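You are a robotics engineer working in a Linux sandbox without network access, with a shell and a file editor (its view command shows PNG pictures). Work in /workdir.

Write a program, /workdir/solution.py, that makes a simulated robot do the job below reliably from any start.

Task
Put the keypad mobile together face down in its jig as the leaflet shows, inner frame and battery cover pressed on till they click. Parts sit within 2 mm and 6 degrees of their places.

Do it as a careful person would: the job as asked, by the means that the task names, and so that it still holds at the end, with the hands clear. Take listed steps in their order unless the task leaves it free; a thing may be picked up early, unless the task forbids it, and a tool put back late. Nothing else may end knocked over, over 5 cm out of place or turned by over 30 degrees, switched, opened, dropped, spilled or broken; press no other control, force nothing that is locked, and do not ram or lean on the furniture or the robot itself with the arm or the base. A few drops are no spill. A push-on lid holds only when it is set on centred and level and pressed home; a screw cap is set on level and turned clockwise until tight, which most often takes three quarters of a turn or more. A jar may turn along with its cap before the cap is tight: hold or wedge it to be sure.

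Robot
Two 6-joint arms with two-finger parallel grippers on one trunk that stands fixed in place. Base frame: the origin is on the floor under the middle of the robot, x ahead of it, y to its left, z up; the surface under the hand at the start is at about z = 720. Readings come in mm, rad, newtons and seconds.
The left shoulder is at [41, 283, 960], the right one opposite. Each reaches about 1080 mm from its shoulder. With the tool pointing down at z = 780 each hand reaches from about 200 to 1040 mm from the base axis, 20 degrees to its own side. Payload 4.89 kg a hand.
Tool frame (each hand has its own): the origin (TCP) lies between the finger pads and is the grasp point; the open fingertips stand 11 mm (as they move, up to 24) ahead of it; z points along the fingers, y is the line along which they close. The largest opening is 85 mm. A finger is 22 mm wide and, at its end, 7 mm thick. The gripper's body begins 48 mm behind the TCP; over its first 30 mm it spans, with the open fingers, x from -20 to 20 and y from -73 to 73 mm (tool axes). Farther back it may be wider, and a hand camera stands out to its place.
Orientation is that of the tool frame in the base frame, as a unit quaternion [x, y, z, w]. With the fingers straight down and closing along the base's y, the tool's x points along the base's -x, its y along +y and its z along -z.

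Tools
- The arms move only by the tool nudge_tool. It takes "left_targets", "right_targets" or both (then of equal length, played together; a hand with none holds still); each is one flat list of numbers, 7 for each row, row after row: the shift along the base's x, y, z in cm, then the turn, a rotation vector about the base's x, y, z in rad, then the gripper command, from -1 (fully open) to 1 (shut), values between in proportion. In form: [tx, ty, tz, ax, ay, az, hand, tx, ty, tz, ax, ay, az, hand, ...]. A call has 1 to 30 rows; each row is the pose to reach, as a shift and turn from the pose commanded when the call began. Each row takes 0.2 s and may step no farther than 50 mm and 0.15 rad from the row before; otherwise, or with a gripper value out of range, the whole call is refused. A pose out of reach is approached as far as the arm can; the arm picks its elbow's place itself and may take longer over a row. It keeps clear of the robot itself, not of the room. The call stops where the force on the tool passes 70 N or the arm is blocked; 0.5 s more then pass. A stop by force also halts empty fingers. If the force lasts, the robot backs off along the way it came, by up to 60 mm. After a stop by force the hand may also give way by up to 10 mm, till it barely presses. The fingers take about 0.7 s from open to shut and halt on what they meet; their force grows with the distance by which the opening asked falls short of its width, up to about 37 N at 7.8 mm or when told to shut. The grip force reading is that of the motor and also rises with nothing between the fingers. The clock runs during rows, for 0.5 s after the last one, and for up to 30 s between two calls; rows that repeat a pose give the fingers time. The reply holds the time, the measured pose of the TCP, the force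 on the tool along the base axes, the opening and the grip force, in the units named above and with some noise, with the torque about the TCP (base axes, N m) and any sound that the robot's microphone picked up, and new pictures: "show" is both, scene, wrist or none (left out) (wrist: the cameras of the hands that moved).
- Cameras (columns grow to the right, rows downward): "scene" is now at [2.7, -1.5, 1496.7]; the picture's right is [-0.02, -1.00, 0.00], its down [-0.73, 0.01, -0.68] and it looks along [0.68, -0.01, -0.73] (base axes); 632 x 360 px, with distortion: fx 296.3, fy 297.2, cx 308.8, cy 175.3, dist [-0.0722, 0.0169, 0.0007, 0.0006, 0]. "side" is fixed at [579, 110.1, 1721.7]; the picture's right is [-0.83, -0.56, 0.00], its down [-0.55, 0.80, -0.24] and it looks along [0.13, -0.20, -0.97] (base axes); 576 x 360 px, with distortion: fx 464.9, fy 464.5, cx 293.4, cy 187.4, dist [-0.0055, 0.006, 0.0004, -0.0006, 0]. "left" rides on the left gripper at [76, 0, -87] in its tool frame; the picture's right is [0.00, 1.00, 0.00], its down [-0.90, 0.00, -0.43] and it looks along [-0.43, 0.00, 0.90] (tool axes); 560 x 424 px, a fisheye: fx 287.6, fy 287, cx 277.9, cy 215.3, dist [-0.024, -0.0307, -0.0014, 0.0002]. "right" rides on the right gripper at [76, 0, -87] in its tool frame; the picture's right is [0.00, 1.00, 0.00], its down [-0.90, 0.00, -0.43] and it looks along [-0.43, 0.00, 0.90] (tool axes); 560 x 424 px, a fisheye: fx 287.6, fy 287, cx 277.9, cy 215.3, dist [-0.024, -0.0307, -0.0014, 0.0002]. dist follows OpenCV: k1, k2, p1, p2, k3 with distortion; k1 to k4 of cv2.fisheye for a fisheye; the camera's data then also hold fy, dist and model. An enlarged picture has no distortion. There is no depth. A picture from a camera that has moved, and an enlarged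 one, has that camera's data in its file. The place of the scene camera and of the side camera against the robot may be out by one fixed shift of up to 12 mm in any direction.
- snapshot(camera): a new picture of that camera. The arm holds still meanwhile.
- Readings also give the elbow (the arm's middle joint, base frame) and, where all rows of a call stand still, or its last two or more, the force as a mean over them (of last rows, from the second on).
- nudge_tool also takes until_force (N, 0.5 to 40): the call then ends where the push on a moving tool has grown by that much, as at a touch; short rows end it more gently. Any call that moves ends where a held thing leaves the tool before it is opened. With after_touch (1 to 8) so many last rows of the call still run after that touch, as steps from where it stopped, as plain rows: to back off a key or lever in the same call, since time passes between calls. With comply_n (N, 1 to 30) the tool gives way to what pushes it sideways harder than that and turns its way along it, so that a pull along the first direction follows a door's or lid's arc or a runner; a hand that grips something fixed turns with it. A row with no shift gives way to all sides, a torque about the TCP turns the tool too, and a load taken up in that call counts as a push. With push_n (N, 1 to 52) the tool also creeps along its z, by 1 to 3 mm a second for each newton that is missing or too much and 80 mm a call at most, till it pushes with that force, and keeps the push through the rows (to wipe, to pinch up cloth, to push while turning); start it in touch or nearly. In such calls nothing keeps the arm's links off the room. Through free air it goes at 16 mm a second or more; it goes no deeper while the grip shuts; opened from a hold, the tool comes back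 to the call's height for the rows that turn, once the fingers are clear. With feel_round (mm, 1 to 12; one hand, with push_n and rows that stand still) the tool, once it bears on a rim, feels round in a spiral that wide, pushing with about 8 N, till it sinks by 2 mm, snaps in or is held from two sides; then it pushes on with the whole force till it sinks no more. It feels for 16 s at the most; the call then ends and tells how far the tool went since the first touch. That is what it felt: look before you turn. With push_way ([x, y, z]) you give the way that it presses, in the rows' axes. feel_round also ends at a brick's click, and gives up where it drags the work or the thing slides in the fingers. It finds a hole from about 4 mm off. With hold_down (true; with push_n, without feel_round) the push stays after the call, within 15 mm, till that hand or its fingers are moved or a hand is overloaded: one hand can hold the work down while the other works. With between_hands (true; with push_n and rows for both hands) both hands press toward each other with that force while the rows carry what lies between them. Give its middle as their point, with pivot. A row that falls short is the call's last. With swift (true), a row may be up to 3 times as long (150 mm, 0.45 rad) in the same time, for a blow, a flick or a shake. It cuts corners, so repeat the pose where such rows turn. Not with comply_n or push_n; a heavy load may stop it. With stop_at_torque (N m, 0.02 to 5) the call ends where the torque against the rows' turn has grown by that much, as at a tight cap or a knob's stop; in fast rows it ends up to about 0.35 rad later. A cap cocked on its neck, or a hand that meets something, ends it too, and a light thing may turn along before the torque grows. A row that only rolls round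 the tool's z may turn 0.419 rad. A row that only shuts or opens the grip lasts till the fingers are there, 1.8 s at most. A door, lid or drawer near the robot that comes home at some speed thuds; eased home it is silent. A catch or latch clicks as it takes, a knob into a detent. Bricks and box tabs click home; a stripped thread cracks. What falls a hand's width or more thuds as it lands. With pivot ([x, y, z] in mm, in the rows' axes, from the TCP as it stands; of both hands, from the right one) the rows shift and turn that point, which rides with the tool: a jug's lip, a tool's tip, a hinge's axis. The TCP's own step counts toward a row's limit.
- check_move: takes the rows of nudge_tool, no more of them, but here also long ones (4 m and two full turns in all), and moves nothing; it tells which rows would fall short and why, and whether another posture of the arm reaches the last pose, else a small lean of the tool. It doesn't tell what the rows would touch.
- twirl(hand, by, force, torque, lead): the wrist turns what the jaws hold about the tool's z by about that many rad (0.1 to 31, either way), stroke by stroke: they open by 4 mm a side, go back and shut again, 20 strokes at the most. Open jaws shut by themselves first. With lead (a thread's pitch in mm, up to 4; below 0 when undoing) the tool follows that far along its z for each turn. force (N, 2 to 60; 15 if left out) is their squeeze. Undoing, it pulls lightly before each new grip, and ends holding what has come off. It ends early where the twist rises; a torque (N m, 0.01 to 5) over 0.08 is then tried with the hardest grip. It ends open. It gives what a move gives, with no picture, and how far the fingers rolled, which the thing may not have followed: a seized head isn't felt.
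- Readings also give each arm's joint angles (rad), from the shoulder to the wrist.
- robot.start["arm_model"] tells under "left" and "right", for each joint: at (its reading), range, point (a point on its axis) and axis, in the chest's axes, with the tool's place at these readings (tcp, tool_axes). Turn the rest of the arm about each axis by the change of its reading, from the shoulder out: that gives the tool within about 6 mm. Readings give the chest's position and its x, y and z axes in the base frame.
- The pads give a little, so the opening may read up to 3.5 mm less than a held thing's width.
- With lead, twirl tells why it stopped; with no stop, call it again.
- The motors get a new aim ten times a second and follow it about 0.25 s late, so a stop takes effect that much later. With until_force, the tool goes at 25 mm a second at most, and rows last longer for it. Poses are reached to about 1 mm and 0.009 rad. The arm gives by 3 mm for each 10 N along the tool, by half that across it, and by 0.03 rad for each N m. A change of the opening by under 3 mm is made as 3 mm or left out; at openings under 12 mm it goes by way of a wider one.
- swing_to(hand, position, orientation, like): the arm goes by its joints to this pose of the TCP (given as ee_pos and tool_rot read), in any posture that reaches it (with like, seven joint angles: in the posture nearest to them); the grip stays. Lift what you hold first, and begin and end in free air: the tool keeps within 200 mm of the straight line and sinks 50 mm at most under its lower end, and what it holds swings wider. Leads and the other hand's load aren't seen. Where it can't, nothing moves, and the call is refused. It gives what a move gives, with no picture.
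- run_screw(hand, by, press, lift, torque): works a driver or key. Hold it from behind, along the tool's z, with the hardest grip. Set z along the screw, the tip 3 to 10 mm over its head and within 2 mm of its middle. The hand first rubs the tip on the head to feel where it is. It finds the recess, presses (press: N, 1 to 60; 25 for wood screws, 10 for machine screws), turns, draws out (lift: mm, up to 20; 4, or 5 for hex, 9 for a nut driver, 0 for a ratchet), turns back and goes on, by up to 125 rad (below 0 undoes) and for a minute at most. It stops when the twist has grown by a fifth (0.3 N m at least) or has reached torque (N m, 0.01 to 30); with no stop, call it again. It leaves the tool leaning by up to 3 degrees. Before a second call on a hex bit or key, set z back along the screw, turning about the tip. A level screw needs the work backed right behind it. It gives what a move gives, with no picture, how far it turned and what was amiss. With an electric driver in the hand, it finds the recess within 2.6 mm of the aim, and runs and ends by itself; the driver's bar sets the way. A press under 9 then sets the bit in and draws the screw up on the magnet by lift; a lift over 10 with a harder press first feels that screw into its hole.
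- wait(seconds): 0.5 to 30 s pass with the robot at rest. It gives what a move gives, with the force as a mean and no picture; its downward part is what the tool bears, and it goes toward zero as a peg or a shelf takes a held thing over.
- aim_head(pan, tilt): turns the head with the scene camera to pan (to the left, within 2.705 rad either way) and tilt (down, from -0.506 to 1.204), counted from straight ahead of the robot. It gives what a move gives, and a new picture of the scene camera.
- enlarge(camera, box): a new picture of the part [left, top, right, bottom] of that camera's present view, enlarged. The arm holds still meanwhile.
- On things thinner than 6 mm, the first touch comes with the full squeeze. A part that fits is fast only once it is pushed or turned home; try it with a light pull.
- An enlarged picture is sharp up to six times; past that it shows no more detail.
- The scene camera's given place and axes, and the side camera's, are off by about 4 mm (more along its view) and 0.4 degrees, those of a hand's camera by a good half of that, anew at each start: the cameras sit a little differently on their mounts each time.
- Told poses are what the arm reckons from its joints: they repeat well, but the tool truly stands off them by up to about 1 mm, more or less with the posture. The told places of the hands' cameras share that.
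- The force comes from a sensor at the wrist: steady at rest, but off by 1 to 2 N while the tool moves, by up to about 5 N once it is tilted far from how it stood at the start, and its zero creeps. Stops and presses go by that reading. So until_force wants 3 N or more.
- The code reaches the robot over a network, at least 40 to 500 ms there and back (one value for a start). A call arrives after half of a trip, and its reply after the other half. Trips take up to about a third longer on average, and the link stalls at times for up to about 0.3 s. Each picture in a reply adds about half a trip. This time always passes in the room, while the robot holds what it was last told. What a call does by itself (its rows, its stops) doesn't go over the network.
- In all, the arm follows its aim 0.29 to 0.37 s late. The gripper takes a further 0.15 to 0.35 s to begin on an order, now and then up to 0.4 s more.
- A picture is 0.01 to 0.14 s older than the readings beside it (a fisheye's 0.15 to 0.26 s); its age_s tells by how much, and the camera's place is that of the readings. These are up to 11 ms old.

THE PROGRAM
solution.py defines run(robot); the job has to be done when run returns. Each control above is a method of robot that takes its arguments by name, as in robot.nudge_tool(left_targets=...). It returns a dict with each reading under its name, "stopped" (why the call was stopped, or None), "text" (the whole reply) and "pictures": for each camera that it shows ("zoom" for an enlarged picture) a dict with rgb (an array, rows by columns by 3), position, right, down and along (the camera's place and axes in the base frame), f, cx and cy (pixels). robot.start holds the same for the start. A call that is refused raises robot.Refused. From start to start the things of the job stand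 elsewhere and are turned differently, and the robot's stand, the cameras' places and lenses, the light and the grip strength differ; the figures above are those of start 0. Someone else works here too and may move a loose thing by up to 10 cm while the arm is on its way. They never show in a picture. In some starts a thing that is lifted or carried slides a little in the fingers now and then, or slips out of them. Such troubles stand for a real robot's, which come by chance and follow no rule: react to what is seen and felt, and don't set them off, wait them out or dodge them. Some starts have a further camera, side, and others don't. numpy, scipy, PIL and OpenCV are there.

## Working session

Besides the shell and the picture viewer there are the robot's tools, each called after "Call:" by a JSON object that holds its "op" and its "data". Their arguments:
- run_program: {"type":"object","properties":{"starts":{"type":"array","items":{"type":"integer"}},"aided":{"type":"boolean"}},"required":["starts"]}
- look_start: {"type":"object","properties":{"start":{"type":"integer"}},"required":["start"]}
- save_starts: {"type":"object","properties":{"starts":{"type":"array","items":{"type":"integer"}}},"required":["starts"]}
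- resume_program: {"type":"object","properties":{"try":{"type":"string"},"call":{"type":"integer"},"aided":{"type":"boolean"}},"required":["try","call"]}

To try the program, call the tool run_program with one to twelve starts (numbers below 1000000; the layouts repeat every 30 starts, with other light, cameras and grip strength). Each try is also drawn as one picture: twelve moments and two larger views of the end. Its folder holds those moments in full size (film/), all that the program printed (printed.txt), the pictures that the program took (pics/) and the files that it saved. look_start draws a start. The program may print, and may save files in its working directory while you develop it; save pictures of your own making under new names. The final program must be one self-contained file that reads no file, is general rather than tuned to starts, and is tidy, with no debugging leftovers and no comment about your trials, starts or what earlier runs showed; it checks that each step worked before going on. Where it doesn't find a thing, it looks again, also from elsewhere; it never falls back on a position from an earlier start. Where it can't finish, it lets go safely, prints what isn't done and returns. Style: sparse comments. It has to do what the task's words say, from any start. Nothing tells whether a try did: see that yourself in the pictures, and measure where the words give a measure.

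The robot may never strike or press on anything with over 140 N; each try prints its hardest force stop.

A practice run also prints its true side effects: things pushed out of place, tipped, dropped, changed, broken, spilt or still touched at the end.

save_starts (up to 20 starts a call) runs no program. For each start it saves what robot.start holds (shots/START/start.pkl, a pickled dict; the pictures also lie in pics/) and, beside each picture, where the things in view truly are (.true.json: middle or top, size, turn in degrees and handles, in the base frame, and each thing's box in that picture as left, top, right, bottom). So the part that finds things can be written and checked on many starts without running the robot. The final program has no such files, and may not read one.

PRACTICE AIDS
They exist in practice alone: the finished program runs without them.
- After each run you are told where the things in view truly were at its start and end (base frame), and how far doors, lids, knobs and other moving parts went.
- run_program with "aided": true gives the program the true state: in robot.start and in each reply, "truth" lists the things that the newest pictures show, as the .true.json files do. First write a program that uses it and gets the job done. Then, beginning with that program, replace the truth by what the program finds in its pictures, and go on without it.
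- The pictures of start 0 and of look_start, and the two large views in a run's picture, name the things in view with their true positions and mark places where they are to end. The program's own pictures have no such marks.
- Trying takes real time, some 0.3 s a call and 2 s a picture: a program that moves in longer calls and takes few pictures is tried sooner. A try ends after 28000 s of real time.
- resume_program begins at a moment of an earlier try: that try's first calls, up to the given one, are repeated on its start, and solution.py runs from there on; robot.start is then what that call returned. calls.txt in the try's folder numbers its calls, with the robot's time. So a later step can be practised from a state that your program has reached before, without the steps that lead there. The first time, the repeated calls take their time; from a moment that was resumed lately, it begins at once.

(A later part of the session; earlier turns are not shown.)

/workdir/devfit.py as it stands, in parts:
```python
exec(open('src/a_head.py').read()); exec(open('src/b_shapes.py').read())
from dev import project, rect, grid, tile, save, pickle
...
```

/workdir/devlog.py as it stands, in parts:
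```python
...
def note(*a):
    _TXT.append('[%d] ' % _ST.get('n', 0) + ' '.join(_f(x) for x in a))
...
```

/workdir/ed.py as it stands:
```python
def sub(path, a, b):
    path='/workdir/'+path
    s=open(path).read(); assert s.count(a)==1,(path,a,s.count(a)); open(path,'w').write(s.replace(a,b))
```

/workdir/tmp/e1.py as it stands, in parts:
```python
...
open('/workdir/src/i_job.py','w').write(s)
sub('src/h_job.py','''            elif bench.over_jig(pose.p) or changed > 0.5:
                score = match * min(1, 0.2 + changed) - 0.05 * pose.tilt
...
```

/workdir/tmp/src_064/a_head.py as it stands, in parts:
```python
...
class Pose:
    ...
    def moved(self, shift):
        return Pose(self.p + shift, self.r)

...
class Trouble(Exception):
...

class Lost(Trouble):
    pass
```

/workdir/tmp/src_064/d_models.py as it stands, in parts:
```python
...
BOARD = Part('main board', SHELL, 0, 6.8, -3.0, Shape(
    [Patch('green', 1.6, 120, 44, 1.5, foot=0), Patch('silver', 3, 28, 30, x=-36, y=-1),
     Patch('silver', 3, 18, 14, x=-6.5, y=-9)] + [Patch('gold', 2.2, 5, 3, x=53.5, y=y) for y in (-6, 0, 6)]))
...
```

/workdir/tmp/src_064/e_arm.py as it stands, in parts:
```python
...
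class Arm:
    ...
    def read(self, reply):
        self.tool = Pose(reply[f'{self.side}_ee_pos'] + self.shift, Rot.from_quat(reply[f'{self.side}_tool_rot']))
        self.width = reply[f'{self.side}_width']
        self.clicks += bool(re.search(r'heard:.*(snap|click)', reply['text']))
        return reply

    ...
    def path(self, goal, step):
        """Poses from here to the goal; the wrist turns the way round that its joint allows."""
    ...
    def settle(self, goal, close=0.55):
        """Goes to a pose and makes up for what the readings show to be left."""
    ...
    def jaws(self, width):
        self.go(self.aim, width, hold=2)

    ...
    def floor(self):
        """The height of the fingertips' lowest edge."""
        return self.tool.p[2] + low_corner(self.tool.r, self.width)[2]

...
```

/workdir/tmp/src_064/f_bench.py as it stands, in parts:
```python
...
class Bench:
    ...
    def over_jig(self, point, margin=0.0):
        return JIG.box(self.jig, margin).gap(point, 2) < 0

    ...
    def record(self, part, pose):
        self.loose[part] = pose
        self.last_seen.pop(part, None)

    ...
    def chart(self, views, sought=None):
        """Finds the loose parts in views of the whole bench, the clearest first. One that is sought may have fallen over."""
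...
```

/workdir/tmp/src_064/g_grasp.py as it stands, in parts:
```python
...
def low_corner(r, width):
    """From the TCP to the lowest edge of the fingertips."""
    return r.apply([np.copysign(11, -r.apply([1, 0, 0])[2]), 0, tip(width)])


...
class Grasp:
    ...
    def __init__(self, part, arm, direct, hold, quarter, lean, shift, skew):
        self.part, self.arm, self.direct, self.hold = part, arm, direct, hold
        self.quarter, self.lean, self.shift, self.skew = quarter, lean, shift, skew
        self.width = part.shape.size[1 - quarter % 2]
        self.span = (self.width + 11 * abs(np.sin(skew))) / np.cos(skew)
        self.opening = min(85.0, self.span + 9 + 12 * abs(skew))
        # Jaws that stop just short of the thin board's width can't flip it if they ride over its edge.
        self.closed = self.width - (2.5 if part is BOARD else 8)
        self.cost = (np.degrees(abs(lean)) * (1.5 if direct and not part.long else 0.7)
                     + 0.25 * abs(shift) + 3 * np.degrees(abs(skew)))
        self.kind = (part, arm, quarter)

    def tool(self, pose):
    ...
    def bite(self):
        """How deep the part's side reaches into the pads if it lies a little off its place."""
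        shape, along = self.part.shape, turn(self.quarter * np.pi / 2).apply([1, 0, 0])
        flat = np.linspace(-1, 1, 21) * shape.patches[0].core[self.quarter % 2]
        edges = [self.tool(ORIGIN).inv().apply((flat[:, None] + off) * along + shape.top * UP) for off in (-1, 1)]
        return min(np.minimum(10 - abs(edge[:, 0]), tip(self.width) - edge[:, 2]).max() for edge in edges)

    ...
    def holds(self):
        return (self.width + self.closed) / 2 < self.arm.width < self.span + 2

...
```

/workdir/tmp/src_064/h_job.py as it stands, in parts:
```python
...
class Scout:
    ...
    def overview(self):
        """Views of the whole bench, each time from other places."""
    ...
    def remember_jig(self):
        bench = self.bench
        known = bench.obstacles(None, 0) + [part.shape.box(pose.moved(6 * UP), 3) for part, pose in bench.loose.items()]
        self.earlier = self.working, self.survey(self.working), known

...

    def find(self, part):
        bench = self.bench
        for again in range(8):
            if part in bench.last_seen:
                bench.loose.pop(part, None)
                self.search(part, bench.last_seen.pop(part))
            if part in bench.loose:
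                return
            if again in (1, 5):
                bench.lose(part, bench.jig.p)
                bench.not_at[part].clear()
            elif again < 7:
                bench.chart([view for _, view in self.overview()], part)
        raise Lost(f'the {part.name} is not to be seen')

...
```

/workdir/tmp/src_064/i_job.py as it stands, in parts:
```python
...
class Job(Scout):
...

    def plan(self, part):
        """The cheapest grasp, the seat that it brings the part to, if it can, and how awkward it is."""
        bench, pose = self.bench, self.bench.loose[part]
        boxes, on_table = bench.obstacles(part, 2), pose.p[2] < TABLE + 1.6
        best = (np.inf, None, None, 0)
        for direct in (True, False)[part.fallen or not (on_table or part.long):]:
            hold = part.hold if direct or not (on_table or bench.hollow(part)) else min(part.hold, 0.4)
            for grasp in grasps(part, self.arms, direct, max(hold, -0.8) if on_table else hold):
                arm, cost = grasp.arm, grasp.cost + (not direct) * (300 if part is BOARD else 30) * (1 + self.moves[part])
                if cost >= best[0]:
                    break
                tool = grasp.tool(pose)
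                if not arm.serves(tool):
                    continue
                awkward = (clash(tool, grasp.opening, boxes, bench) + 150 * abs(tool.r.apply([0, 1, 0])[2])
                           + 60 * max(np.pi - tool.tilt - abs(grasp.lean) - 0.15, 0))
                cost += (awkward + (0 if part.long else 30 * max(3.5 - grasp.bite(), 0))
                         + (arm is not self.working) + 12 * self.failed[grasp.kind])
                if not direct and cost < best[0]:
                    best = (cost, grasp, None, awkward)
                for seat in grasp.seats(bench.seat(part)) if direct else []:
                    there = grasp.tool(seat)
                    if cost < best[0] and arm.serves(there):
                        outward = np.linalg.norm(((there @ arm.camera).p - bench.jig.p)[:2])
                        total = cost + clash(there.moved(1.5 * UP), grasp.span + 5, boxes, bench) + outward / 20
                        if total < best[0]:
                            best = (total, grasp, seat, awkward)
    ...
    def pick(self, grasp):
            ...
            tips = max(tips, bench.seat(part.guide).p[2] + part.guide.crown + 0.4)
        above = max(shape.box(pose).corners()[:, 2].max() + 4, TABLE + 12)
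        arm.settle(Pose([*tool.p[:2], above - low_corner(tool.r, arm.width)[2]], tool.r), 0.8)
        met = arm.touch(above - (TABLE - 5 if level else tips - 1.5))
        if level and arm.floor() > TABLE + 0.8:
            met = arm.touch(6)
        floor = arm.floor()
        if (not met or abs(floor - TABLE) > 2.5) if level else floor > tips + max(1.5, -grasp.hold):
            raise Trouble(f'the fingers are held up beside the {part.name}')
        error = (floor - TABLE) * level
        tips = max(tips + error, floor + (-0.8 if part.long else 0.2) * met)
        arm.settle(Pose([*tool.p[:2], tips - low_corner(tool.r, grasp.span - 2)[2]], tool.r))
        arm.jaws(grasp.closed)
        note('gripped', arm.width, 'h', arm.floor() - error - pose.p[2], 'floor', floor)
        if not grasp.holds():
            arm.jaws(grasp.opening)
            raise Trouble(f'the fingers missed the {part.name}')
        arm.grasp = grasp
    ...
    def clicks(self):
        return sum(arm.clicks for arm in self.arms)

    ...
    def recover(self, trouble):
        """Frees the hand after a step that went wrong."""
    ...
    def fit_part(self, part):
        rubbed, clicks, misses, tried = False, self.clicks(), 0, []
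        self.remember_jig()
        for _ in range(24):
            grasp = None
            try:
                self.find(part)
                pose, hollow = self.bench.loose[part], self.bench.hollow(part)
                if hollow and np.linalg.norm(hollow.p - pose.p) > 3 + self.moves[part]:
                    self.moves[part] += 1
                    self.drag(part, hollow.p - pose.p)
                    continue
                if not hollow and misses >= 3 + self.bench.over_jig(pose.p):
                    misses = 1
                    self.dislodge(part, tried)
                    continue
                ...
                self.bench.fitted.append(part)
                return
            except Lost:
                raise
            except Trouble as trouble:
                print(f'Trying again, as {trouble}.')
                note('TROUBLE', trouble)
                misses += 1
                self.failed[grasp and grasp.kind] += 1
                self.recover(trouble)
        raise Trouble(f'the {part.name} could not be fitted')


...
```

View /workdir/tmp/show.png

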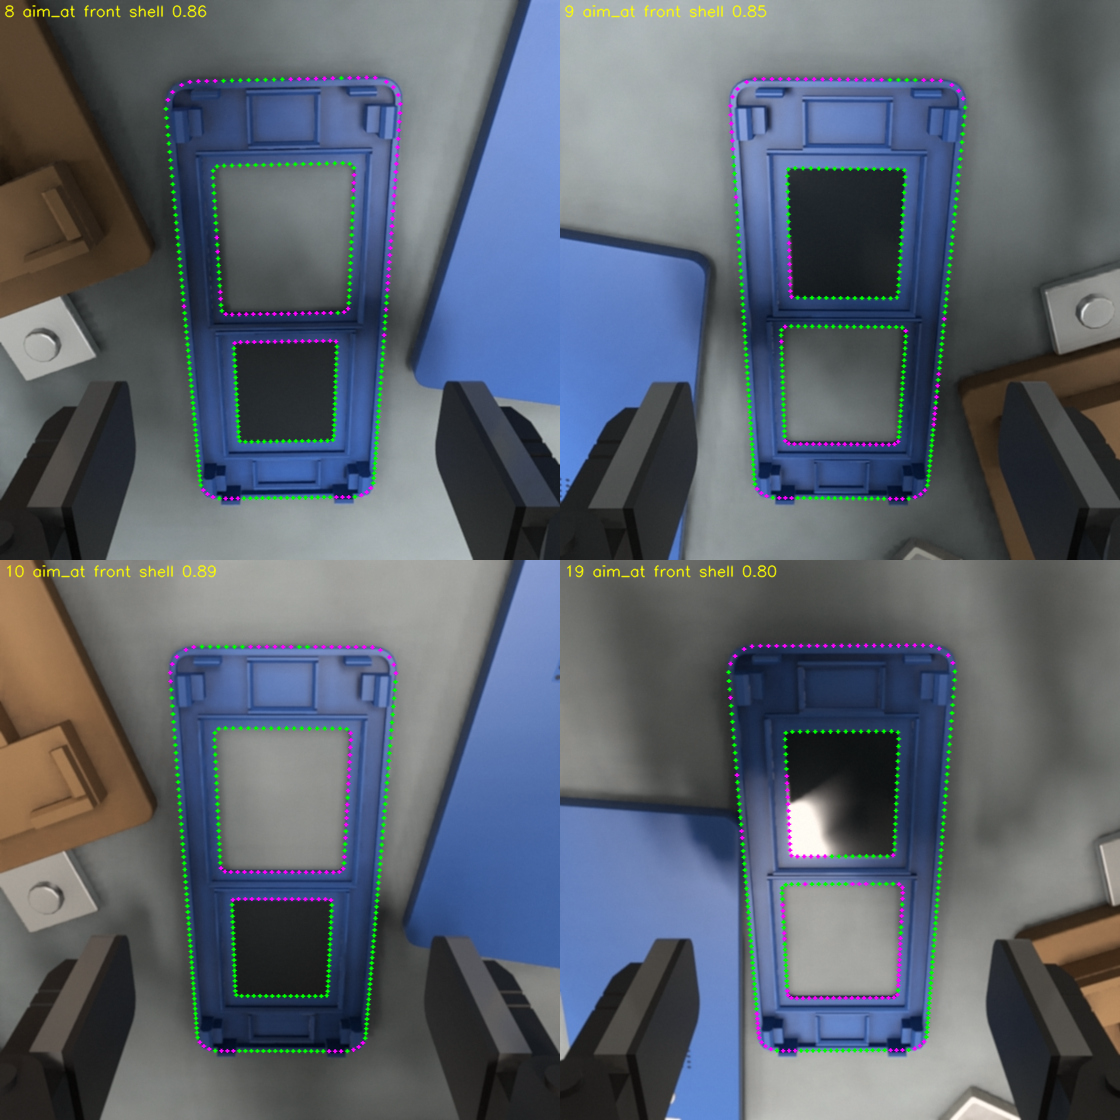

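View /workdir/runs/064_start93/film.png

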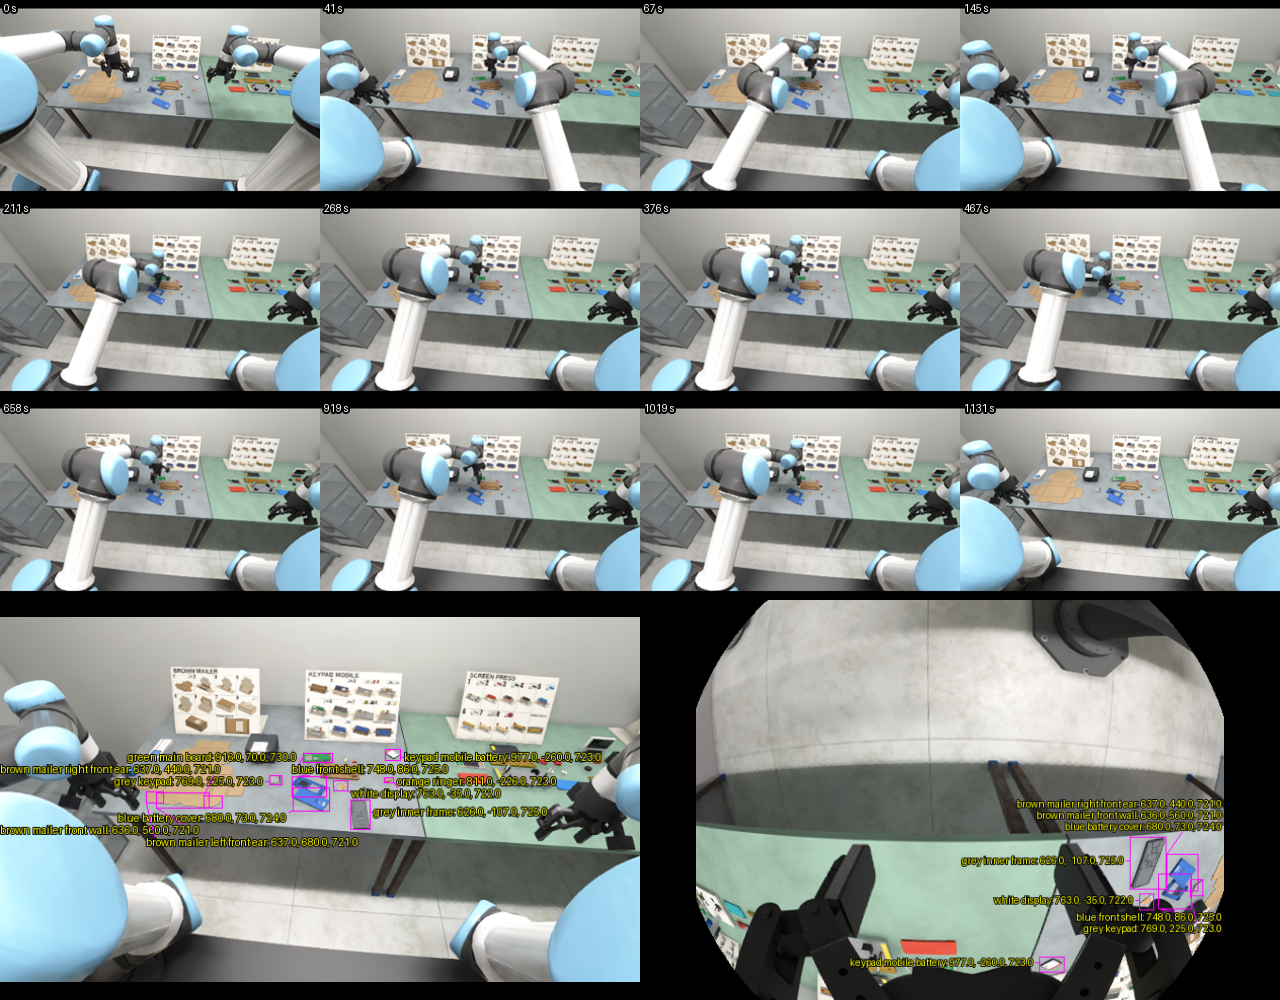

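```bash
cd /workdir; cat src/f_bench.py; grep -n "^def \|^class \|    def " src/c_vision.py src/b_shapes.py
```

```text
# ---------------------------------------------------------------- the bench

def disc(radius):
    return cv2.getStructuringElement(cv2.MORPH_ELLIPSE, (2 * int(radius) + 1,) * 2)


class Bench:
    """Where things lie, where the table is bare, and where bulky things stand."""
    MIDDLE, HALF, SCALE = np.array([770.0, 0.0]), np.array([450.0, 560.0]), 0.5

    def __init__(self):
        self.jig = self.board_rest = self.room = self.bulky = None
        self.loose, self.fitted = {}, []
        self.last_seen, self.not_at = {}, {part: [] for part in STEPS}

    def cells(self, points):
        index = np.rint((np.atleast_2d(points)[:, :2] - self.MIDDLE + self.HALF) * self.SCALE).astype(int)
        return np.clip(index, 0, (2 * self.HALF * self.SCALE).astype(int))

    def at(self, chart, points):
        column, row = self.cells(points).T
        return chart[row, column]

    def paint(self, chart, boxes):
        for box in boxes:
            cv2.fillConvexPoly(chart, cv2.convexHull(self.cells(box.corners()).astype(np.int32)), 0)
        return chart

    def seat(self, part):
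        return self.jig @ part.seat

    def top(self):
        """The height of the jig with all that is in it."""
        return TABLE + max([JIG.height] + [part.seat.p[2] + part.shape.height for part in self.fitted])

    def phone(self):
        return Box(self.jig, [-70, -34, 0], [70, 34, self.top() - TABLE])

    def over_jig(self, point, margin=0.0):
        return JIG.box(self.jig, margin).gap(point, 2) < 0

    def misfit(self, part, pose):
        """A pose as seen from the part's seat."""
        off = self.seat(part).inv() @ pose
        return off.turned(wrap(off.yaw, part.shape.period) - off.yaw)

    def obstacles(self, part, margin):
        boxes = JIG.solids(self.jig, margin / 2)
        for other in self.fitted:
            boxes += other.shape.solids(self.seat(other), margin / 2)
        if self.board_rest:
            boxes.append(BOARD_REST.box(self.board_rest, margin * (part is not BOARD)))
        return boxes + [other.shape.box(pose, margin) for other, pose in self.loose.items() if other is not part]

    def can_lie(self, part, shape, pose):
        """Whether something would bear a part in that pose, and nothing else is in its place."""
        boxes, middle = self.obstacles(part, 0), pose.apply(2.5 * UP)
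        under = [box.pose.p[2] + box.high[2] for box in boxes if box.gap(middle, 2) < shape.size.max() / 2 + 3]
        return TABLE - 2 < pose.p[2] < max(under + [TABLE + 4]) + 4 and all(box.gap(middle) > -1 for box in boxes)

    def leaning(self, point):
        """The pose of a thing that leans on the nearest side of the phone."""
        x, y, _ = self.jig.inv().apply(point)
        about = [0, np.sign(x), 0] if abs(x) - 64 > abs(y) - 28 else [-np.sign(y), 0, 0]
        return Pose(point, self.jig.r * Rot.from_rotvec(0.7 * np.array(about)))

    def hollow(self, part):
        """The middle of the shell's wide pocket that a small part has fallen into, if it has."""
        x, y, z = self.seat(SHELL).inv().apply(self.loose[part].p)
        if part.guide is SHELL and part.shape.size.max() < 25 and abs(x) < 46 and abs(y) < 20 and -2 < z < 3.2:
            return self.seat(SHELL) @ Pose([np.copysign(25, x), 0, z])

    def record(self, part, pose):
        self.loose[part] = pose
        self.last_seen.pop(part, None)

    def lose(self, part, near):
        self.loose.pop(part, None)
        self.last_seen[part] = near

    def find_jig(self, views):
        plan = Plan(views, Pose([*self.MIDDLE, TABLE + JIG.top]), self.HALF, 0.35)
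        found = plan.search(JIG, yaw_range(JIG, 0.35, 0.6) - np.pi / 2, signed=True)
        return found[0][1] if found and found[0][0] > 0.55 else None

    def chart(self, views, sought=None):
        """Finds the loose parts in views of the whole bench, the clearest first. One that is sought may have fallen over."""
        plan = Plan(views, Pose([*self.MIDDLE, TABLE + 2]), self.HALF, self.SCALE)
        calm = cv2.erode(((plan.contrast < 0.035) & plan.seen).astype(np.uint8), disc(3))
        _, labels, stats, _ = cv2.connectedComponentsWithStats(calm, connectivity=4)
        wide = stats[:, 4] > (150 * self.SCALE)**2
        wide[0] = False
        bare = cv2.dilate(wide[labels].astype(np.uint8), disc(4))
        found = [(score * max(view.likeness(shape, pose) for view in views) * (1 if shape is part.upright else 0.7), part, shape, pose)
                 for part in STEPS if part not in self.fitted for shape in (part.looks if part is sought else [part.upright])
                 for score, pose in self.candidates(shape, views, bare)]
        self.loose = {}
        for score, part, shape, pose in sorted(found, key=lambda f: -f[0]):
            taken = [JIG.box(self.jig)] + [other.shape.box(at) for other, at in self.loose.items()]
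            if (part not in self.loose and score > 0.22 and all(box.gap(pose.p, 2) > 1 for box in taken)
                    and all(np.linalg.norm((pose.p - point)[:2]) > 8 for point in self.not_at[part])):
                part.shape = shape
                self.record(part, pose)
                if score < 0.4 or part is sought:
                    self.last_seen[part] = pose.p
                note('  charted', part.name, score, pose)
        unknown = self.paint(1 - bare, self.obstacles(None, 12) + [JIG.box(self.jig, 15)])
        self.room = cv2.distanceTransform(1 - unknown, cv2.DIST_L2, 5) / self.SCALE
        bulky = cv2.morphologyEx(unknown, cv2.MORPH_OPEN, disc(22 * self.SCALE)) * plan.seen
        self.bulky = (cv2.distanceTransform(bulky, cv2.DIST_L2, 5)
                      - cv2.distanceTransform(1 - bulky, cv2.DIST_L2, 5)) / self.SCALE

    def candidates(self, shape, views, bare):
        scale = 1.0 if shape.size.max() < 25 else 0.65 if shape.size.max() < 60 else 0.5
        z = TABLE + shape.top + BOARD_REST.top * (shape is BOARD.shape)
        plan = Plan(views, Pose([*self.MIDDLE, z]), [340, 480], scale)
        points = plan.points(*np.indices(plan.seen.shape).reshape(2, -1))
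        near_bare = self.at(cv2.dilate(bare, disc((shape.size.min() / 2 + 30) * self.SCALE)), points)
        return plan.search(shape, yaw_range(shape, scale), near_bare.reshape(plan.seen.shape) > 0, 6, signed=True)

    def room_for(self, part):
        """A map of how far the table is bare round each place, but for this part."""
        free = self.paint(np.ones(self.room.shape, np.uint8), self.obstacles(part, 0))
        return np.minimum(self.room, cv2.distanceTransform(free, cv2.DIST_L2, 5) / self.SCALE)

    def ways_out(self, part, tried):
        """Ways for a part that the fingers can't get hold of, with their costs: home, on to its rest or into the open."""
        pose, room, boxes = self.loose[part], self.room_for(part), self.obstacles(part, 0)
        rim, normals = part.shape.outline(pose, 0)
        rim[:, 2] = np.maximum(rim[:, 2], TABLE + 2.5)

        def barred(way):
            ahead = way / np.linalg.norm(way)
            swept = rim[normals @ ahead > 0.3] + np.linspace(0.05, 1, 20)[:, None, None] * way
            hit = np.min([box.gap(swept.reshape(-1, 3)) for box in boxes], 0).reshape(20, -1).min(0) < -1.8
            return 120 * hit.mean() + 40 * sum(ahead @ other > 0.9 and np.linalg.norm(at - pose.p) < 20 for at, other in tried)

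        def cost(way):
            there, passed = self.at(room, rim + way), self.at(self.room, np.vstack([rim + way / 3, rim + way / 1.5]))
            return (np.linalg.norm(way) / 30 + 3 * np.maximum(16 - there, 0).mean() + 30 * np.mean(there < 1)
                    + 60 * np.mean(passed < 1) + max(pose.p[0] + way[0] - 880, 0) / 3 + barred(way))

        yaws = [pose.yaw + k * np.pi / 4 for k in range(8)] + [self.jig.yaw + k * np.pi / 2 for k in range(4)]
        ways = [min((turn(yaw).apply([length, 0, 0]) for length in range(20, 180, 20)), key=cost) for yaw in yaws]
        homes, off = [], self.misfit(part, pose)
        if not part.fallen and self.phone().gap(pose.p, 2) < 0 and abs(off.yaw) < 0.2 and off.tilt < 0.3:
            homes.append((self.seat(part).p - pose.p) * [1, 1, 0])
        if part is BOARD and self.board_rest and np.linalg.norm(self.board_rest.p - pose.p) < 50:
            homes.append((self.board_rest.p - pose.p) * [1, 1, 0])
        return [(cost(way), way) for way in ways] + [(barred(way), way) for way in homes if np.linalg.norm(way) > 3]

    def free_places(self, part):
        """Bare places with room for a part and the fingers, those just before the jig first."""
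        room = self.room_for(part)
        points = self.jig.p + np.array(list(product(range(-200, 1, 10), range(-250, 251, 10), [0])))
        wanted = (np.linalg.norm(part.shape.size) / 2 if part else 0) + 25
        cost = (np.linalg.norm(points - self.jig.p + [110, 0, 0], axis=1)
                + 20 * np.maximum(wanted - self.at(room, points), 0)
                + 2 * np.maximum(self.at(self.bulky, points) + 110, 0))
        return points[np.argsort(cost)[:30]]

    def block(self, point):
        """Marks a place that turned out not to be bare."""
        cv2.circle(self.room, tuple(map(int, self.cells(point)[0])), int(40 * self.SCALE), 0, -1)
src/c_vision.py:4:class View:
src/c_vision.py:7:    def __init__(self, picture, covers=()):
src/c_vision.py:16:    def past(self, covers):
src/c_vision.py:21:    def project(self, points, pose=None):
src/c_vision.py:36:    def sees(self, points, pixels, margin=3):
src/c_vision.py:45:    def detail(self, point):
src/c_vision.py:49:    def sample(self, pixels, blur=0.0):
src/c_vision.py:56:    def tones(self, points):
src/c_vision.py:60:    def likeness(self, shape, pose):
src/c_vision.py:73:class Plan:
src/c_vision.py:76:    def __init__(self, views, pose, half, scale):
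src/c_vision.py:101:    def points(self, rows, columns):
src/c_vision.py:105:    def search(self, shape, yaws, allowed=None, count=1, apart=None, signed=False):
src/c_vision.py:146:def yaw_range(shape, scale, spread=np.pi):
src/c_vision.py:152:def find_edges(shape, view, pose, span):
src/c_vision.py:195:def marks(shape, view, pose, span=0.5):
src/c_vision.py:202:def nudged(pose, change):
src/c_vision.py:206:def fit(shape, views, guess, slack, spans=(1.5, 0.7, 0.3, 0.2), mount=None):
src/c_vision.py:216:    def misses(x, edges):
src/c_vision.py:250:def spot(shape, view, near, reach, spread=np.pi, rise=0.3, tilt=0.003, odds=lambda pose: 1):
src/c_vision.py:274:def crossing(views, points):
src/c_vision.py:281:def locate(shape, views, near):
src/c_vision.py:293:def calibrate(views, jig):
src/c_vision.py:304:class Change:
src/c_vision.py:307:    def __init__(self, before, after, plane, boxes):
src/c_vision.py:324:    def at(self, points):
src/c_vision.py:331:def explains(shape, changes, middles, turns):
src/c_vision.py:345:def silhouette(shape, changes, region):
src/b_shapes.py:11:def tone(rgb):
src/b_shapes.py:17:class Patch:
src/b_shapes.py:20:    def __init__(self, colour, z, lx, ly=None, r=0.0, x=0.0, y=0.0, foot=None, weight=1.0):
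src/b_shapes.py:26:    def distance(self, xy):
src/b_shapes.py:30:    def rim(self, gap):
src/b_shapes.py:47:class Shape:
src/b_shapes.py:53:    def __init__(self, patches, period=2 * np.pi, blocks=()):
src/b_shapes.py:81:    def cover(self, xy):
src/b_shapes.py:87:    def fallen(self, back):
src/b_shapes.py:100:    def outline(self, pose, z):
src/b_shapes.py:105:    def box(self, pose, margin=0.0):
src/b_shapes.py:109:    def solids(self, pose, margin):
src/b_shapes.py:110:        def spans(near, far):
```

```bash
cd /workdir; diff tmp/src_062/g_grasp.py src/g_grasp.py; for d in runs/05[0-9]_start* runs/06[0-3]_start*; do [ -f $d/notes.txt ] && python3 - "$d" <<'E'
import sys,re
d=sys.argv[1]
L=open(d+'/notes.txt').read().split('\n'); on=False; out=[]; last=''
for i,l in enumerate(L):
    if '== ' in l: on='main board' in l
    if not on: continue
    if ' plan ' in l: last=l.split()
    if 'gripped' in l:
        w=l.split(); h=float(w[4]); fl=float(w[6])
        if abs(fl-720)<2.6 and h>-1.5:
            nxt=L[i+1] if i+1<len(L) else ''
            out.append('%s l%.0f w%.1f h%.2f fl%.1f %s'%(last[3][0],float(last[8]),float(w[2]),h,fl-720,'MISS' if 'missed' in nxt else 'ok'))
if out: print(d[5:], ' | '.join(out))
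E
done
```

```text
92c92
<     flattest = 16 if part is BOARD and hold >= 0 else 0
---
>     flattest = 16 if part is BOARD and hold > -1 else 0
059_start69 l l16 w42.5 h0.29 fl0.1 MISS | l l16 w42.8 h0.23 fl0.1 ok
062_start71 r l16 w42.9 h0.57 fl0.0 ok
062_start76 l l16 w42.8 h0.67 fl-0.3 ok
062_start78 l l-16 w42.2 h0.67 fl0.0 MISS | r l34 w41.6 h0.69 fl0.7 MISS | l l-16 w41.9 h0.29 fl1.4 MISS | l l16 w42.9 h0.13 fl0.3 ok
063_start70 l l16 w42.8 h0.21 fl0.1 ok
063_start71 l l-16 w41.9 h0.58 fl0.1 MISS | l l16 w41.6 h0.69 fl0.0 MISS | r l30 w42.2 h0.56 fl0.2 MISS | r l-30 w41.9 h0.61 fl0.4 MISS | l l16 w41.2 h0.73 fl0.0 MISS
063_start72 l l-20 w42.3 h0.48 fl0.1 MISS | l l20 w42.9 h0.51 fl-0.0 ok
063_start73 l l28 w42.9 h0.51 fl-0.0 ok
063_start74 l l16 w41.6 h0.99 fl0.2 MISS | l l16 w41.6 h0.81 fl0.2 MISS | r l32 w41.6 h1.15 fl0.2 MISS | r l-38 w42.0 h1.08 fl0.0 MISS | l l16 w41.6 h0.86 fl0.3 MISS | l l16 w41.6 h0.81 fl0.3 MISS
063_start75 r l16 w41.2 h0.62 fl0.2 MISS | r l16 w42.1 h0.77 fl0.0 MISS | r l16 w41.2 h0.94 fl-0.3 MISS | r l16 w42.3 h1.10 fl-0.1 MISS | r l16 w41.2 h0.83 fl-0.2 MISS | r l16 w42.8 h-0.14 fl0.2 ok
063_start77 l l16 w41.5 h0.70 fl0.0 MISS | l l16 w42.8 h0.63 fl-0.0 ok
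063_start78 l l16 w42.2 h0.28 fl0.1 MISS | l l18 w42.9 h0.10 fl0.4 ok
063_start90 r l16 w42.9 h0.28 fl0.1 ok
```

```bash
cd /workdir; for s in 95 97; do python3 seq.py 064_start$s "main board" | cut -c1-300; done; python3 seq.py 064_start47 "inner frame" | cut -c1-300;  python3 seq.py 064_start47 "battery cover" | cut -c1-300; grep -n "STOP" runs/064_start98/notes.txt | cut -c1-250
```

```text
064_start95 jig [839.67, -80.23]
p18lD/l22/s0 g44/h-2.45 DROP f@334 
350 F0(59,35,10) y-78 t27 p245lD/l-46/s0 SHOVE(-30,145)->(-12,57) z2.4 f@358 
373 F0(64,63,5) y-90 t7 p32lD/l-2/s0 g44/h0.20 SLIP f@387 
402 F0(65,64,5) y-85 t13 p105rD/l4/s0 SHOVE(37,-10)->(36,-8) z1.5 f@410 
425 F0(83,60,5) y-85 t12 p63rD/l2/s0 HU p68rD/l-2/s0 HU DRAG(-13,139)->(-12,139) z3 f@449 
464 F0(85,71,6) y-86 t15 p131rD/l6/s0 SHOVE(14,-22)->(14,-23) z1.0 f@473 
488 F0(90,63,7) y-86 t16 p126rD/l6/s0 HU p127rD/l6/s0 HU SHOVE(8,-13)->(8,-13) z-0.1 f@511 
526 F0(90,63,6) y-86 t17 p137lD/l6/s0 HU p135lD/l-4/s0 HU SHOVE(-18,-21)->(-18,-20) z0.5 f@549 
565 F0(78,49,7) y-83 t18 p152rD/l8/s0 HU p153rD/l14/s0 HU DRAG(17,7)->(17,7) z9 f@590 
606 F0(78,50,7) y-83 t18 p170lD/l6/s0 HU p169lD/l-4/s0 HU SHOVE(-22,17)->(-22,17) z0.2 f@636 
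650 F0(69,57,5) y-89 t11 p111rD/l22/s0 HU p110rD/l-22/s0 HU SHOVE(2,-168)->(0,-56) z0.8 f@675 
690 F0(72,10,5) y-81 t13 p162rD/l12/s0 HU
064_start97 jig [890.26, -30.44]
p86rD/l46/s-16 g47/h-3.83 DROP f@446 
460 F0(69,-7,8) y-97 t0 p64rD/l-26/s0 HU p69rD/l26/s0 HU DRAG(37,22)->(15,11) z7 f@486 
502 F0(68,-6,0) y-93 t0 p158rD/l-42/s0 DRAG(1,160)->(1,160) z1 f@510 
537 F0(69,140,0) y-94 t0 FAR FAR SHOVE(-97,112)->(-96,112) z0.4 f@546 CHART 
588 F0(144,171,0) y-95 t0 FAR FAR DRAG(-159,14)->(-160,14) z-0 f@600 
611 F0(144,171,0) y-95 t0 FAR FAR DRAG(-31,-26)->(-31,-25) z1 f@623 
650 F0(113,146,0) y-95 t0 FAR FAR DRAG(-159,14)->(-159,14) z-0 f@662 
689 F0(113,146,0) y-95 t0 FAR FAR DRAG(-39,46)->(-38,46) z-0 f@701 
728 F0(113,146,0) y-95 t0 FAR FAR SHOVE(21,18)->(21,18) z0.5 f@736 
763 F0(117,149,0) y-95 t0 FAR
064_start47 jig [790.02, 119.77]
p4lD/l0/s0 g56/h2.09 DROP f@512 
526 F0(-43,-37,12) y-76 t26 p88rD/l8/s0 SHOVE(-0,-168)->(-1,-168) z7.6 f@535 
549 F0(31,-97,6) y166 t15 p58lD/l-10/s0 p54rD/l-4/s0 NW f@558 
573 F0(34,-97,7) y-13 t16 p60rD/l8/s0 NW f@579 CHART CHART CHART 
721 F0(34,-97,8) y-13 t16 SHOVE(-15,-66)->(-5,-19) z0.5 f@729 
743 F0(24,-106,13) y-25 t21 p76lD/l30/s0 g56/h1.41
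064_start47 jig [790.02, 119.77]
p5lD/l0/s0 g56/h1.75
166:[336]   STOP stopped in row 5 (left hand): the held thing left the tool; the commanded pose is now the measured one
318:[685]   STOP stopped in row 7 (right hand): the force on the tool passed its limit at 70 N (the readings are from after the stop); the commanded pose is now the measured one
```

```bash
cd /workdir; sed -n 296,326p runs/064_start98/notes.txt | cut -c1-220; diff tmp/src_062/i_job.py src/i_job.py | head -80; cat ed.py mk.sh
```

```text
[634] plan 3.84 right True q 0 lean 0.00 shift 0.00 skew 0.00 awkward 0.00
[637]   spot#121 aim_at battery cover [668.21 223.48 720.35] y167.1 t0.1 d [ 0.21 -0.52  0.35] m 0.93
[642] gripped 56.00 h 2.05 floor 719.75
[643]   spot#122 in_hand battery cover [668.12 223.43 719.76] y167.2 t0.2 d [-0.48 -0.14  0.01] m 0.84
[647] FORCED DROP battery cover [-61.82 -55.95  65.32]
[647] TROUBLE the battery cover was dropped (test)
[650] -- find battery cover
[657] silhouette battery cover [791.09  31.52 738.84] y4.7 t9.6 0.90
[664]   spot#123 locate battery cover [784.23  32.64 738.79] y1.8 t15.6 d [-6.86  1.12 -0.05] m 0.96
[664]   spot#124 locate battery cover [784.16  32.66 738.83] y1.9 t15.7 d [-6.93  1.14 -0.01] m 0.99
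[664]   spot#125 locate battery cover [784.19  32.67 738.81] y1.9 t15.9 d [ 0.02  0.04 -0.1 ] m 0.92
[664]   spot#126 locate battery cover [784.14  32.63 738.88] y1.9 t15.8 d [-0.04  0.01 -0.03] m 0.99
[664] examined battery cover 0 [784.2   32.67 738.8 ] y1.8 t15.9 0.96 changed 0.83 like 0.69 0.88 marks 1.00 1.00 True
[664] FOUND battery cover 0 [784.2   32.67 738.8 ] y1.8 t15.9 1.96
[664] plan 30.39 right True q 2 lean -4.00 shift 0.00 skew 0.00 awkward 23.39
[668]   spot#127 aim_at battery cover [784.05  32.38 738.85] y1.7 t15.9 d [-0.14 -0.29  0.05] m 0.97
[674] gripped 56.00 h 2.01 floor 737.22
[675]   spot#128 in_hand battery cover [784.31  32.39 739.32] y1.5 t15.4 d [ 0.11 -0.6   0.51] m 0.93
[680]   spot#129 sight jig [839.96 -30.61 720.03] y-89.8 t0.0 d [ 0.06 -0.31  0.03] m 1.00
[680]   guide [-0.37  0.13 -0.02] y0.0 t0.0 0.68
[682]   spot#130 in_hand battery cover [840.5  -30.19 764.12] y-90.0 t0.3 d [ 0.06 -0.02  0.06] m 0.89
[682] slid [0.02 0.06 0.06] y0.2 t0.1
[685]   STOP stopped in row 7 (right hand): the force on the tool passed its limit at 70 N (the readings are from after the stop); the commanded pose is now the measured one
[685]   SOUND heard: snap
[685] proud battery cover [-2.32  0.67  6.22]
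[686] rubbed battery cover [-3.32  0.37  5.92]
[687] eased [-3.22  0.27  6.22]
[692] first 0.12
[696]   spot#131 sight jig [840.1  -30.87 720.38] y-89.8 t0.0 d [ 0.21 -0.57  0.38] m 1.00
[696]   guide [0. 0. 0.] y0.0 t0.0 0.00
[696]   spot#132 check battery cover [840.3  -30.62 748.59] y-89.7 t0.1 d [0.2  0.26 0.38] m 0.91
4a5,7
> RUN_UP = 8.0
> 
> 
11c14
<         """The cheapest grasp, with the seat that it brings the part to, if it can."""
---
>         """The cheapest grasp, the seat that it brings the part to, if it can, and how awkward it is."""
14c17
<         best = (np.inf, None, None)
---
>         best = (np.inf, None, None, 0)
17c20
<             for grasp in grasps(part, self.arms, direct, max(hold, 0) if on_table else hold):
---
>             for grasp in grasps(part, self.arms, direct, max(hold, -0.8) if on_table else hold):
24,26c27,29
<                 cost += (clash(tool, grasp.opening, boxes, bench) + 150 * abs(tool.r.apply([0, 1, 0])[2])
<                          + 60 * max(np.pi - tool.tilt - abs(grasp.lean) - 0.15, 0)
<                          + (0 if part.long else 30 * max(3.5 - grasp.bite(), 0))
---
>                 awkward = (clash(tool, grasp.opening, boxes, bench) + 150 * abs(tool.r.apply([0, 1, 0])[2])
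>                            + 60 * max(np.pi - tool.tilt - abs(grasp.lean) - 0.15, 0))
>                 cost += (awkward + (0 if part.long else 30 * max(3.5 - grasp.bite(), 0))
29c32
<                     best = (cost, grasp, None)
---
>                     best = (cost, grasp, None, awkward)
36c39
<                             best = (total, grasp, seat)
---
>                             best = (total, grasp, seat, awkward)
39c42
<         note('plan', best[0], best[1].arm.side, best[1].direct, 'q', best[1].quarter, 'lean', np.degrees(best[1].lean), 'shift', best[1].shift, 'skew', np.degrees(best[1].skew))
---
>         note('plan', best[0], best[1].arm.side, best[1].direct, 'q', best[1].quarter, 'lean', np.degrees(best[1].lean), 'shift', best[1].shift, 'skew', np.degrees(best[1].skew), 'awkward', best[3])
96c99
<         tips = max(tips + error, floor + 0.2 * met)
---
>         tips = max(tips + error, floor + (-0.8 if part.long else 0.2) * met)
228,229c231,232
<     def feel(self, point, yaw):
<         """Brings shut fingertips down on a point; returns their arm."""
---
>     def pointer(self, point, yaw, way=0.0):
>         """An arm and a pose that put the shut fingertips on a point and can take them a way further."""
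232,233c235,236
<             return (60 * (np.pi - pose.tilt) + 6 * (arm is not self.working)
<                     + (pose.r * arm.aim.r.inv()).magnitude() + 1000 * (not arm.serves(pose)))
---
>             return (60 * (np.pi - pose.tilt) + 6 * (arm is not self.working) + (pose.r * arm.aim.r.inv()).magnitude()
>                     + 1000 * (not arm.serves(pose)) + 500 * (not arm.reaches(pose.moved(way))))
236c239
<                  for side in (0, np.pi) for lean in np.radians(range(-24, 25, 2))]
---
>                  for side in (0, np.pi) for lean in np.radians(range(-30, 31, 2))]
238c241,244
<         arm, goal = min(product(self.arms, poses), key=cost)
---
>         return min(product(self.arms, poses), key=cost)
> 
>     def feel(self, arm, goal):
>         """Brings shut fingertips down till they touch; returns their arm."""
247c253
<         self.bench.lose(part, pose.p + way)
---
>         self.bench.lose(part, pose.p + 0.7 * way)
249c255,256
<         arm = self.feel([*top[:2], part.shape.box(pose).corners()[:, 2].max()], np.arctan2(-way[0], way[1]))
---
>         top[2] = part.shape.box(pose).corners()[:, 2].max()
>         arm = self.feel(*self.pointer(top, np.arctan2(-way[0], way[1]), way))
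254a262,303
>     def plan_shove(self, part, way, limit):
>         """Where shut fingertips best come down behind a part to push it by its edge, if that costs under the limit."""
>         bench, pose = self.bench, self.bench.loose[part]
>         boxes, ahead, best = bench.obstacles(part, 2), way / np.linalg.norm(way), (limit, None)
>         rim = part.shape.outline(pose, part.shape.top)[0]
>         aside, stroke = (rim - pose.p) @ np.cross(UP, ahead), way + RUN_UP * ahead
>         for share, quarter in product(sorted(np.linspace(-0.8, 0.8, 17), key=abs), (0, 1)):
def sub(path, a, b):
    path='/workdir/'+path
    s=open(path).read(); assert s.count(a)==1,(path,a,s.count(a)); open(path,'w').write(s.replace(a,b))
#!/bin/sh
cd /workdir
if [ "$1" = final ]; then cat src/[a-z]_*.py | grep -v '^ *note(' > solution.py
else cat src/[a-z]_*.py devlog.py $1 > solution.py; fi
python -c "import solution"
```

```bash
cd /workdir; cat > tmp/e70.py <<'E'
import sys; sys.path.insert(0,'/workdir')
from ed import sub
sub('src/i_job.py','max(hold, -0.8) if on_table','max(hold, 0) if on_table')
sub('src/g_grasp.py','part is BOARD and hold > -1','part is BOARD and hold >= 0')
sub('src/a_head.py','''class Lost(Trouble):''','''class Blocked(Trouble):
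    pass


class Lost(Trouble):''')
sub('src/i_job.py','''            raise Trouble(f'the fingers are held up beside the {part.name}')
''','''            raise Blocked(f'the fingers are held up beside the {part.name}')
''')
sub('src/i_job.py','''        tips = max(tips + error, floor + (-0.8 if part.long else 0.2) * met)
        arm.settle(Pose([*tool.p[:2], tips - low_corner(tool.r, grasp.span - 2)[2]], tool.r))
        arm.jaws(grasp.closed)
        note('gripped', arm.width, 'h', arm.floor() - error - pose.p[2], 'floor', floor)
        if not grasp.holds():
            arm.jaws(grasp.opening)
            raise Trouble(f'the fingers missed the {part.name}')
''','''        tips = max(tips + error, floor + 0.2 * met)
        for higher in (0, 0.4, -0.3, 0.2) if grasp.delicate else [0]:
            arm.settle(Pose([*tool.p[:2], tips + higher - low_corner(tool.r, grasp.span - 2)[2]], tool.r))
            arm.jaws(grasp.closed)
            note('gripped', arm.width, 'h', arm.floor() - error - pose.p[2], 'floor', floor, higher)
            if grasp.holds():
                break
            arm.jaws(grasp.opening)
        else:
            raise Trouble(f'the fingers missed the {part.name}')
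''')
sub('src/g_grasp.py','''        self.kind = (part, arm, quarter)
''','''        self.delicate = part is BOARD and hold >= 0
        self.traits = [(part, arm, quarter), (part, quarter % 2, round(shift if quarter < 2 else -shift))]
''')
sub('src/i_job.py','''(arm is not self.working) + 12 * self.failed[grasp.kind])
                if not direct''','''self.reluctance(grasp))
                if not direct''')
sub('src/i_job.py','''(arm is not self.working) + 12 * self.failed[grasp.kind])
                best = min''','''self.reluctance(grasp))
                best = min''')
sub('src/i_job.py','''    def plan(self, part):
''','''    def reluctance(self, grasp):
        """A cost for changing hands, and for being like grasps that have failed."""
        return (grasp.arm is not self.working) + 6 * sum(self.failed[trait] for trait in grasp.traits)

    def plan(self, part):
''')
sub('src/i_job.py','''                self.failed[grasp and grasp.kind] += 1
                self.recover(trouble)
''','''                self.failed.update(grasp.traits if grasp else [])
                self.recover(trouble)
                stale = isinstance(trouble, Blocked) and not (reviewed or self.bench.over_jig(pose.p, 10))
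''')
sub('src/i_job.py','''        rubbed, clicks, misses, tried = False, self.clicks(), 0, []
        self.remember_jig()
        for _ in range(24):
            grasp = None
            try:
                self.find(part)
''','''        rubbed, stale, reviewed, clicks, misses, tried = False, False, False, self.clicks(), 0, []
        self.remember_jig()
        for _ in range(32):
            grasp = None
            try:
                if stale:
                    stale, reviewed = False, True
                    self.review(part)
                self.find(part)
''')
sub('src/h_job.py','''    def find(self, part):
''','''    def review(self, part):
        """Charts the things round a part anew, as they may have been moved."""
        shape, pose = part.shape, self.bench.loose[part]
        self.bench.chart([view for _, view in self.overview()])
        part.shape = shape
        self.bench.record(part, pose)

    def find(self, part):
''')
E
python3 tmp/e70.py; grep -n "\.kind\|failed" src/*.py devlog.py; sed -n 14,62p src/i_job.py
```

```text
src/i_job.py:11:        self.failed, self.moves, self.faced = Counter(), Counter(), False
src/i_job.py:14:        """A cost for changing hands, and for being like grasps that have failed."""
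src/i_job.py:15:        return (grasp.arm is not self.working) + 6 * sum(self.failed[trait] for trait in grasp.traits)
src/i_job.py:443:                self.failed.update(grasp.traits if grasp else [])
devlog.py:104:    job.asides = cycle([70, -70, 0]); job.failed = Counter(); job.moves = Counter(); job.faced = False
        """A cost for changing hands, and for being like grasps that have failed."""
        return (grasp.arm is not self.working) + 6 * sum(self.failed[trait] for trait in grasp.traits)

    def plan(self, part):
        """The cheapest grasp, the seat that it brings the part to, if it can, and how awkward it is."""
        bench, pose = self.bench, self.bench.loose[part]
        boxes, on_table = bench.obstacles(part, 2), pose.p[2] < TABLE + 1.6
        best = (np.inf, None, None, 0)
        for direct in (True, False)[part.fallen or not (on_table or part.long):]:
            hold = part.hold if direct or not (on_table or bench.hollow(part)) else min(part.hold, 0.4)
            for grasp in grasps(part, self.arms, direct, max(hold, 0) if on_table else hold):
                arm, cost = grasp.arm, grasp.cost + (not direct) * (300 if part is BOARD else 30) * (1 + self.moves[part])
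                if cost >= best[0]:
                    break
                tool = grasp.tool(pose)
                if not arm.serves(tool):
                    continue
                awkward = (clash(tool, grasp.opening, boxes, bench) + 150 * abs(tool.r.apply([0, 1, 0])[2])
                           + 60 * max(np.pi - tool.tilt - abs(grasp.lean) - 0.15, 0))
                cost += (awkward + (0 if part.long else 30 * max(3.5 - grasp.bite(), 0))
                         + self.reluctance(grasp))
                if not direct and cost < best[0]:
                    best = (cost, grasp, None, awkward)
                for seat in grasp.seats(bench.seat(part)) if direct else []:
                    there = grasp.tool(seat)
                    if cost < best[0] and arm.serves(there):
                        outward = np.linalg.norm(((there @ arm.camera).p - bench.jig.p)[:2])
                        total = cost + clash(there.moved(1.5 * UP), grasp.span + 5, boxes, bench) + outward / 20
                        if total < best[0]:
                            best = (total, grasp, seat, awkward)
        if best[1] is None:
            raise Trouble(f'the {part.name} lies out of reach')
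        note('plan', best[0], best[1].arm.side, best[1].direct, 'q', best[1].quarter, 'lean', np.degrees(best[1].lean), 'shift', best[1].shift, 'skew', np.degrees(best[1].skew), 'awkward', best[3])
        return best[1:]

    def plan_roll(self, part):
        """A grasp that turns a fallen part over where it lies, and the lean to let go at.

        A small part on its back goes on its side first; a large one is tipped on past that.
        """
        bench, pose = self.bench, self.bench.loose[part]
        boxes, best = bench.obstacles(part, 2), (100, None, None)
        cramped = max(part.shape.size.max() / 2 + 20 - bench.at(bench.room_for(part), pose.p)[0], 0)
        for arm, quarter in product(self.arms, [0] if part.on_side else range(4)):
            length, flat = part.shape.size[quarter % 2], part.shape.patches[0].core[quarter % 2]
            grasp = Grasp(part, arm, False, 0.4, quarter, *((0, -5) if part.on_side else (-0.8, min(2 - flat, 0))), 0)
            lean = 0.95 if part.on_side else 0.6 if length < 25 else 1.15
            tools = grasp.tool(pose), grasp.rolled(pose, lean)
            if pose.p[2] < TABLE + 1.6 and all(arm.serves(tool) and arm.reaches(tool.moved(50 * UP), 10) for tool in tools):
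```

```bash
cd /workdir; cat > tmp/e71.py <<'E'
import sys; sys.path.insert(0,'/workdir')
from ed import sub
sub('src/g_grasp.py','''        self.traits = [(part, arm, quarter), (part, quarter % 2, round(shift if quarter < 2 else -shift))]
''','''        self.kind, self.site = (part, arm, quarter), (part, quarter % 2, round(shift if quarter < 2 else -shift))
''')
sub('src/i_job.py','''6 * sum(self.failed[trait] for trait in grasp.traits)''','''12 * self.failed[grasp.kind] + 6 * self.failed[grasp.site]''')
sub('src/i_job.py','''                self.failed.update(grasp.traits if grasp else [])
                self.recover(trouble)
                stale = isinstance(trouble, Blocked) and not (reviewed or self.bench.over_jig(pose.p, 10))
''','''                self.failed[grasp and grasp.kind] += 1
                if isinstance(trouble, Blocked) and not self.bench.over_jig(pose.p, 10):
                    self.failed[grasp.site] += 1
                    stale = not reviewed
                self.recover(trouble)
''')
sub('src/i_job.py','''                cost += (awkward + (0 if part.long else 30 * max(3.5 - grasp.bite(), 0))
                         + self.reluctance(grasp))
''','''                cost += awkward + self.reluctance(grasp) + (0 if part.long else 30 * max(3.5 - grasp.bite(), 0))
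''')
E
python3 tmp/e71.py; ./mk.sh; python3 -m pyflakes solution.py 2>/dev/null | head; sed -n '/def fit_part/,/could not be fitted/p' src/i_job.py; cp -r src tmp/src_065
```

```text
    def fit_part(self, part):
        rubbed, stale, reviewed, clicks, misses, tried = False, False, False, self.clicks(), 0, []
        self.remember_jig()
        for _ in range(32):
            grasp = None
            try:
                if stale:
                    stale, reviewed = False, True
                    self.review(part)
                self.find(part)
                pose, hollow = self.bench.loose[part], self.bench.hollow(part)
                if hollow and np.linalg.norm(hollow.p - pose.p) > 3 + self.moves[part]:
                    self.moves[part] += 1
                    self.drag(part, hollow.p - pose.p)
                    continue
                if not hollow and misses >= 3 + self.bench.over_jig(pose.p):
                    misses = 1
                    self.dislodge(part, tried)
                    continue
                grasp, lean = self.plan_roll(part) if part.fallen else (None, None)
                if grasp:
                    if self.aim_at(grasp):
                        self.roll(grasp, lean)
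                        misses = 0
                    continue
                if rubbed or not self.nearly_home(part):
                    grasp, seat, awkward = self.plan(part)
                    if part.long and misses and awkward > 50 + 15 * len(tried):
                        self.dislodge(part, tried)
                        continue
                    if not self.aim_at(grasp):
                        continue
                    held = self.pick(grasp)
                    rubbed, clicks, misses = False, self.clicks(), 0
                    if not seat:
                        self.set_down(grasp)
                        continue
                    self.place(grasp, held, seat)
                rubbed = True
                self.check(part)
                if part.clicks:
                    self.click(part, clicks)
                self.bench.fitted.append(part)
                return
            except Lost:
                raise
            except Trouble as trouble:
                print(f'Trying again, as {trouble}.')
                note('TROUBLE', trouble)
                misses += 1
                self.failed[grasp and grasp.kind] += 1
                if isinstance(trouble, Blocked) and not self.bench.over_jig(pose.p, 10):
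                    self.failed[grasp.site] += 1
                    stale = not reviewed
                self.recover(trouble)
        raise Trouble(f'the {part.name} could not be fitted')
```

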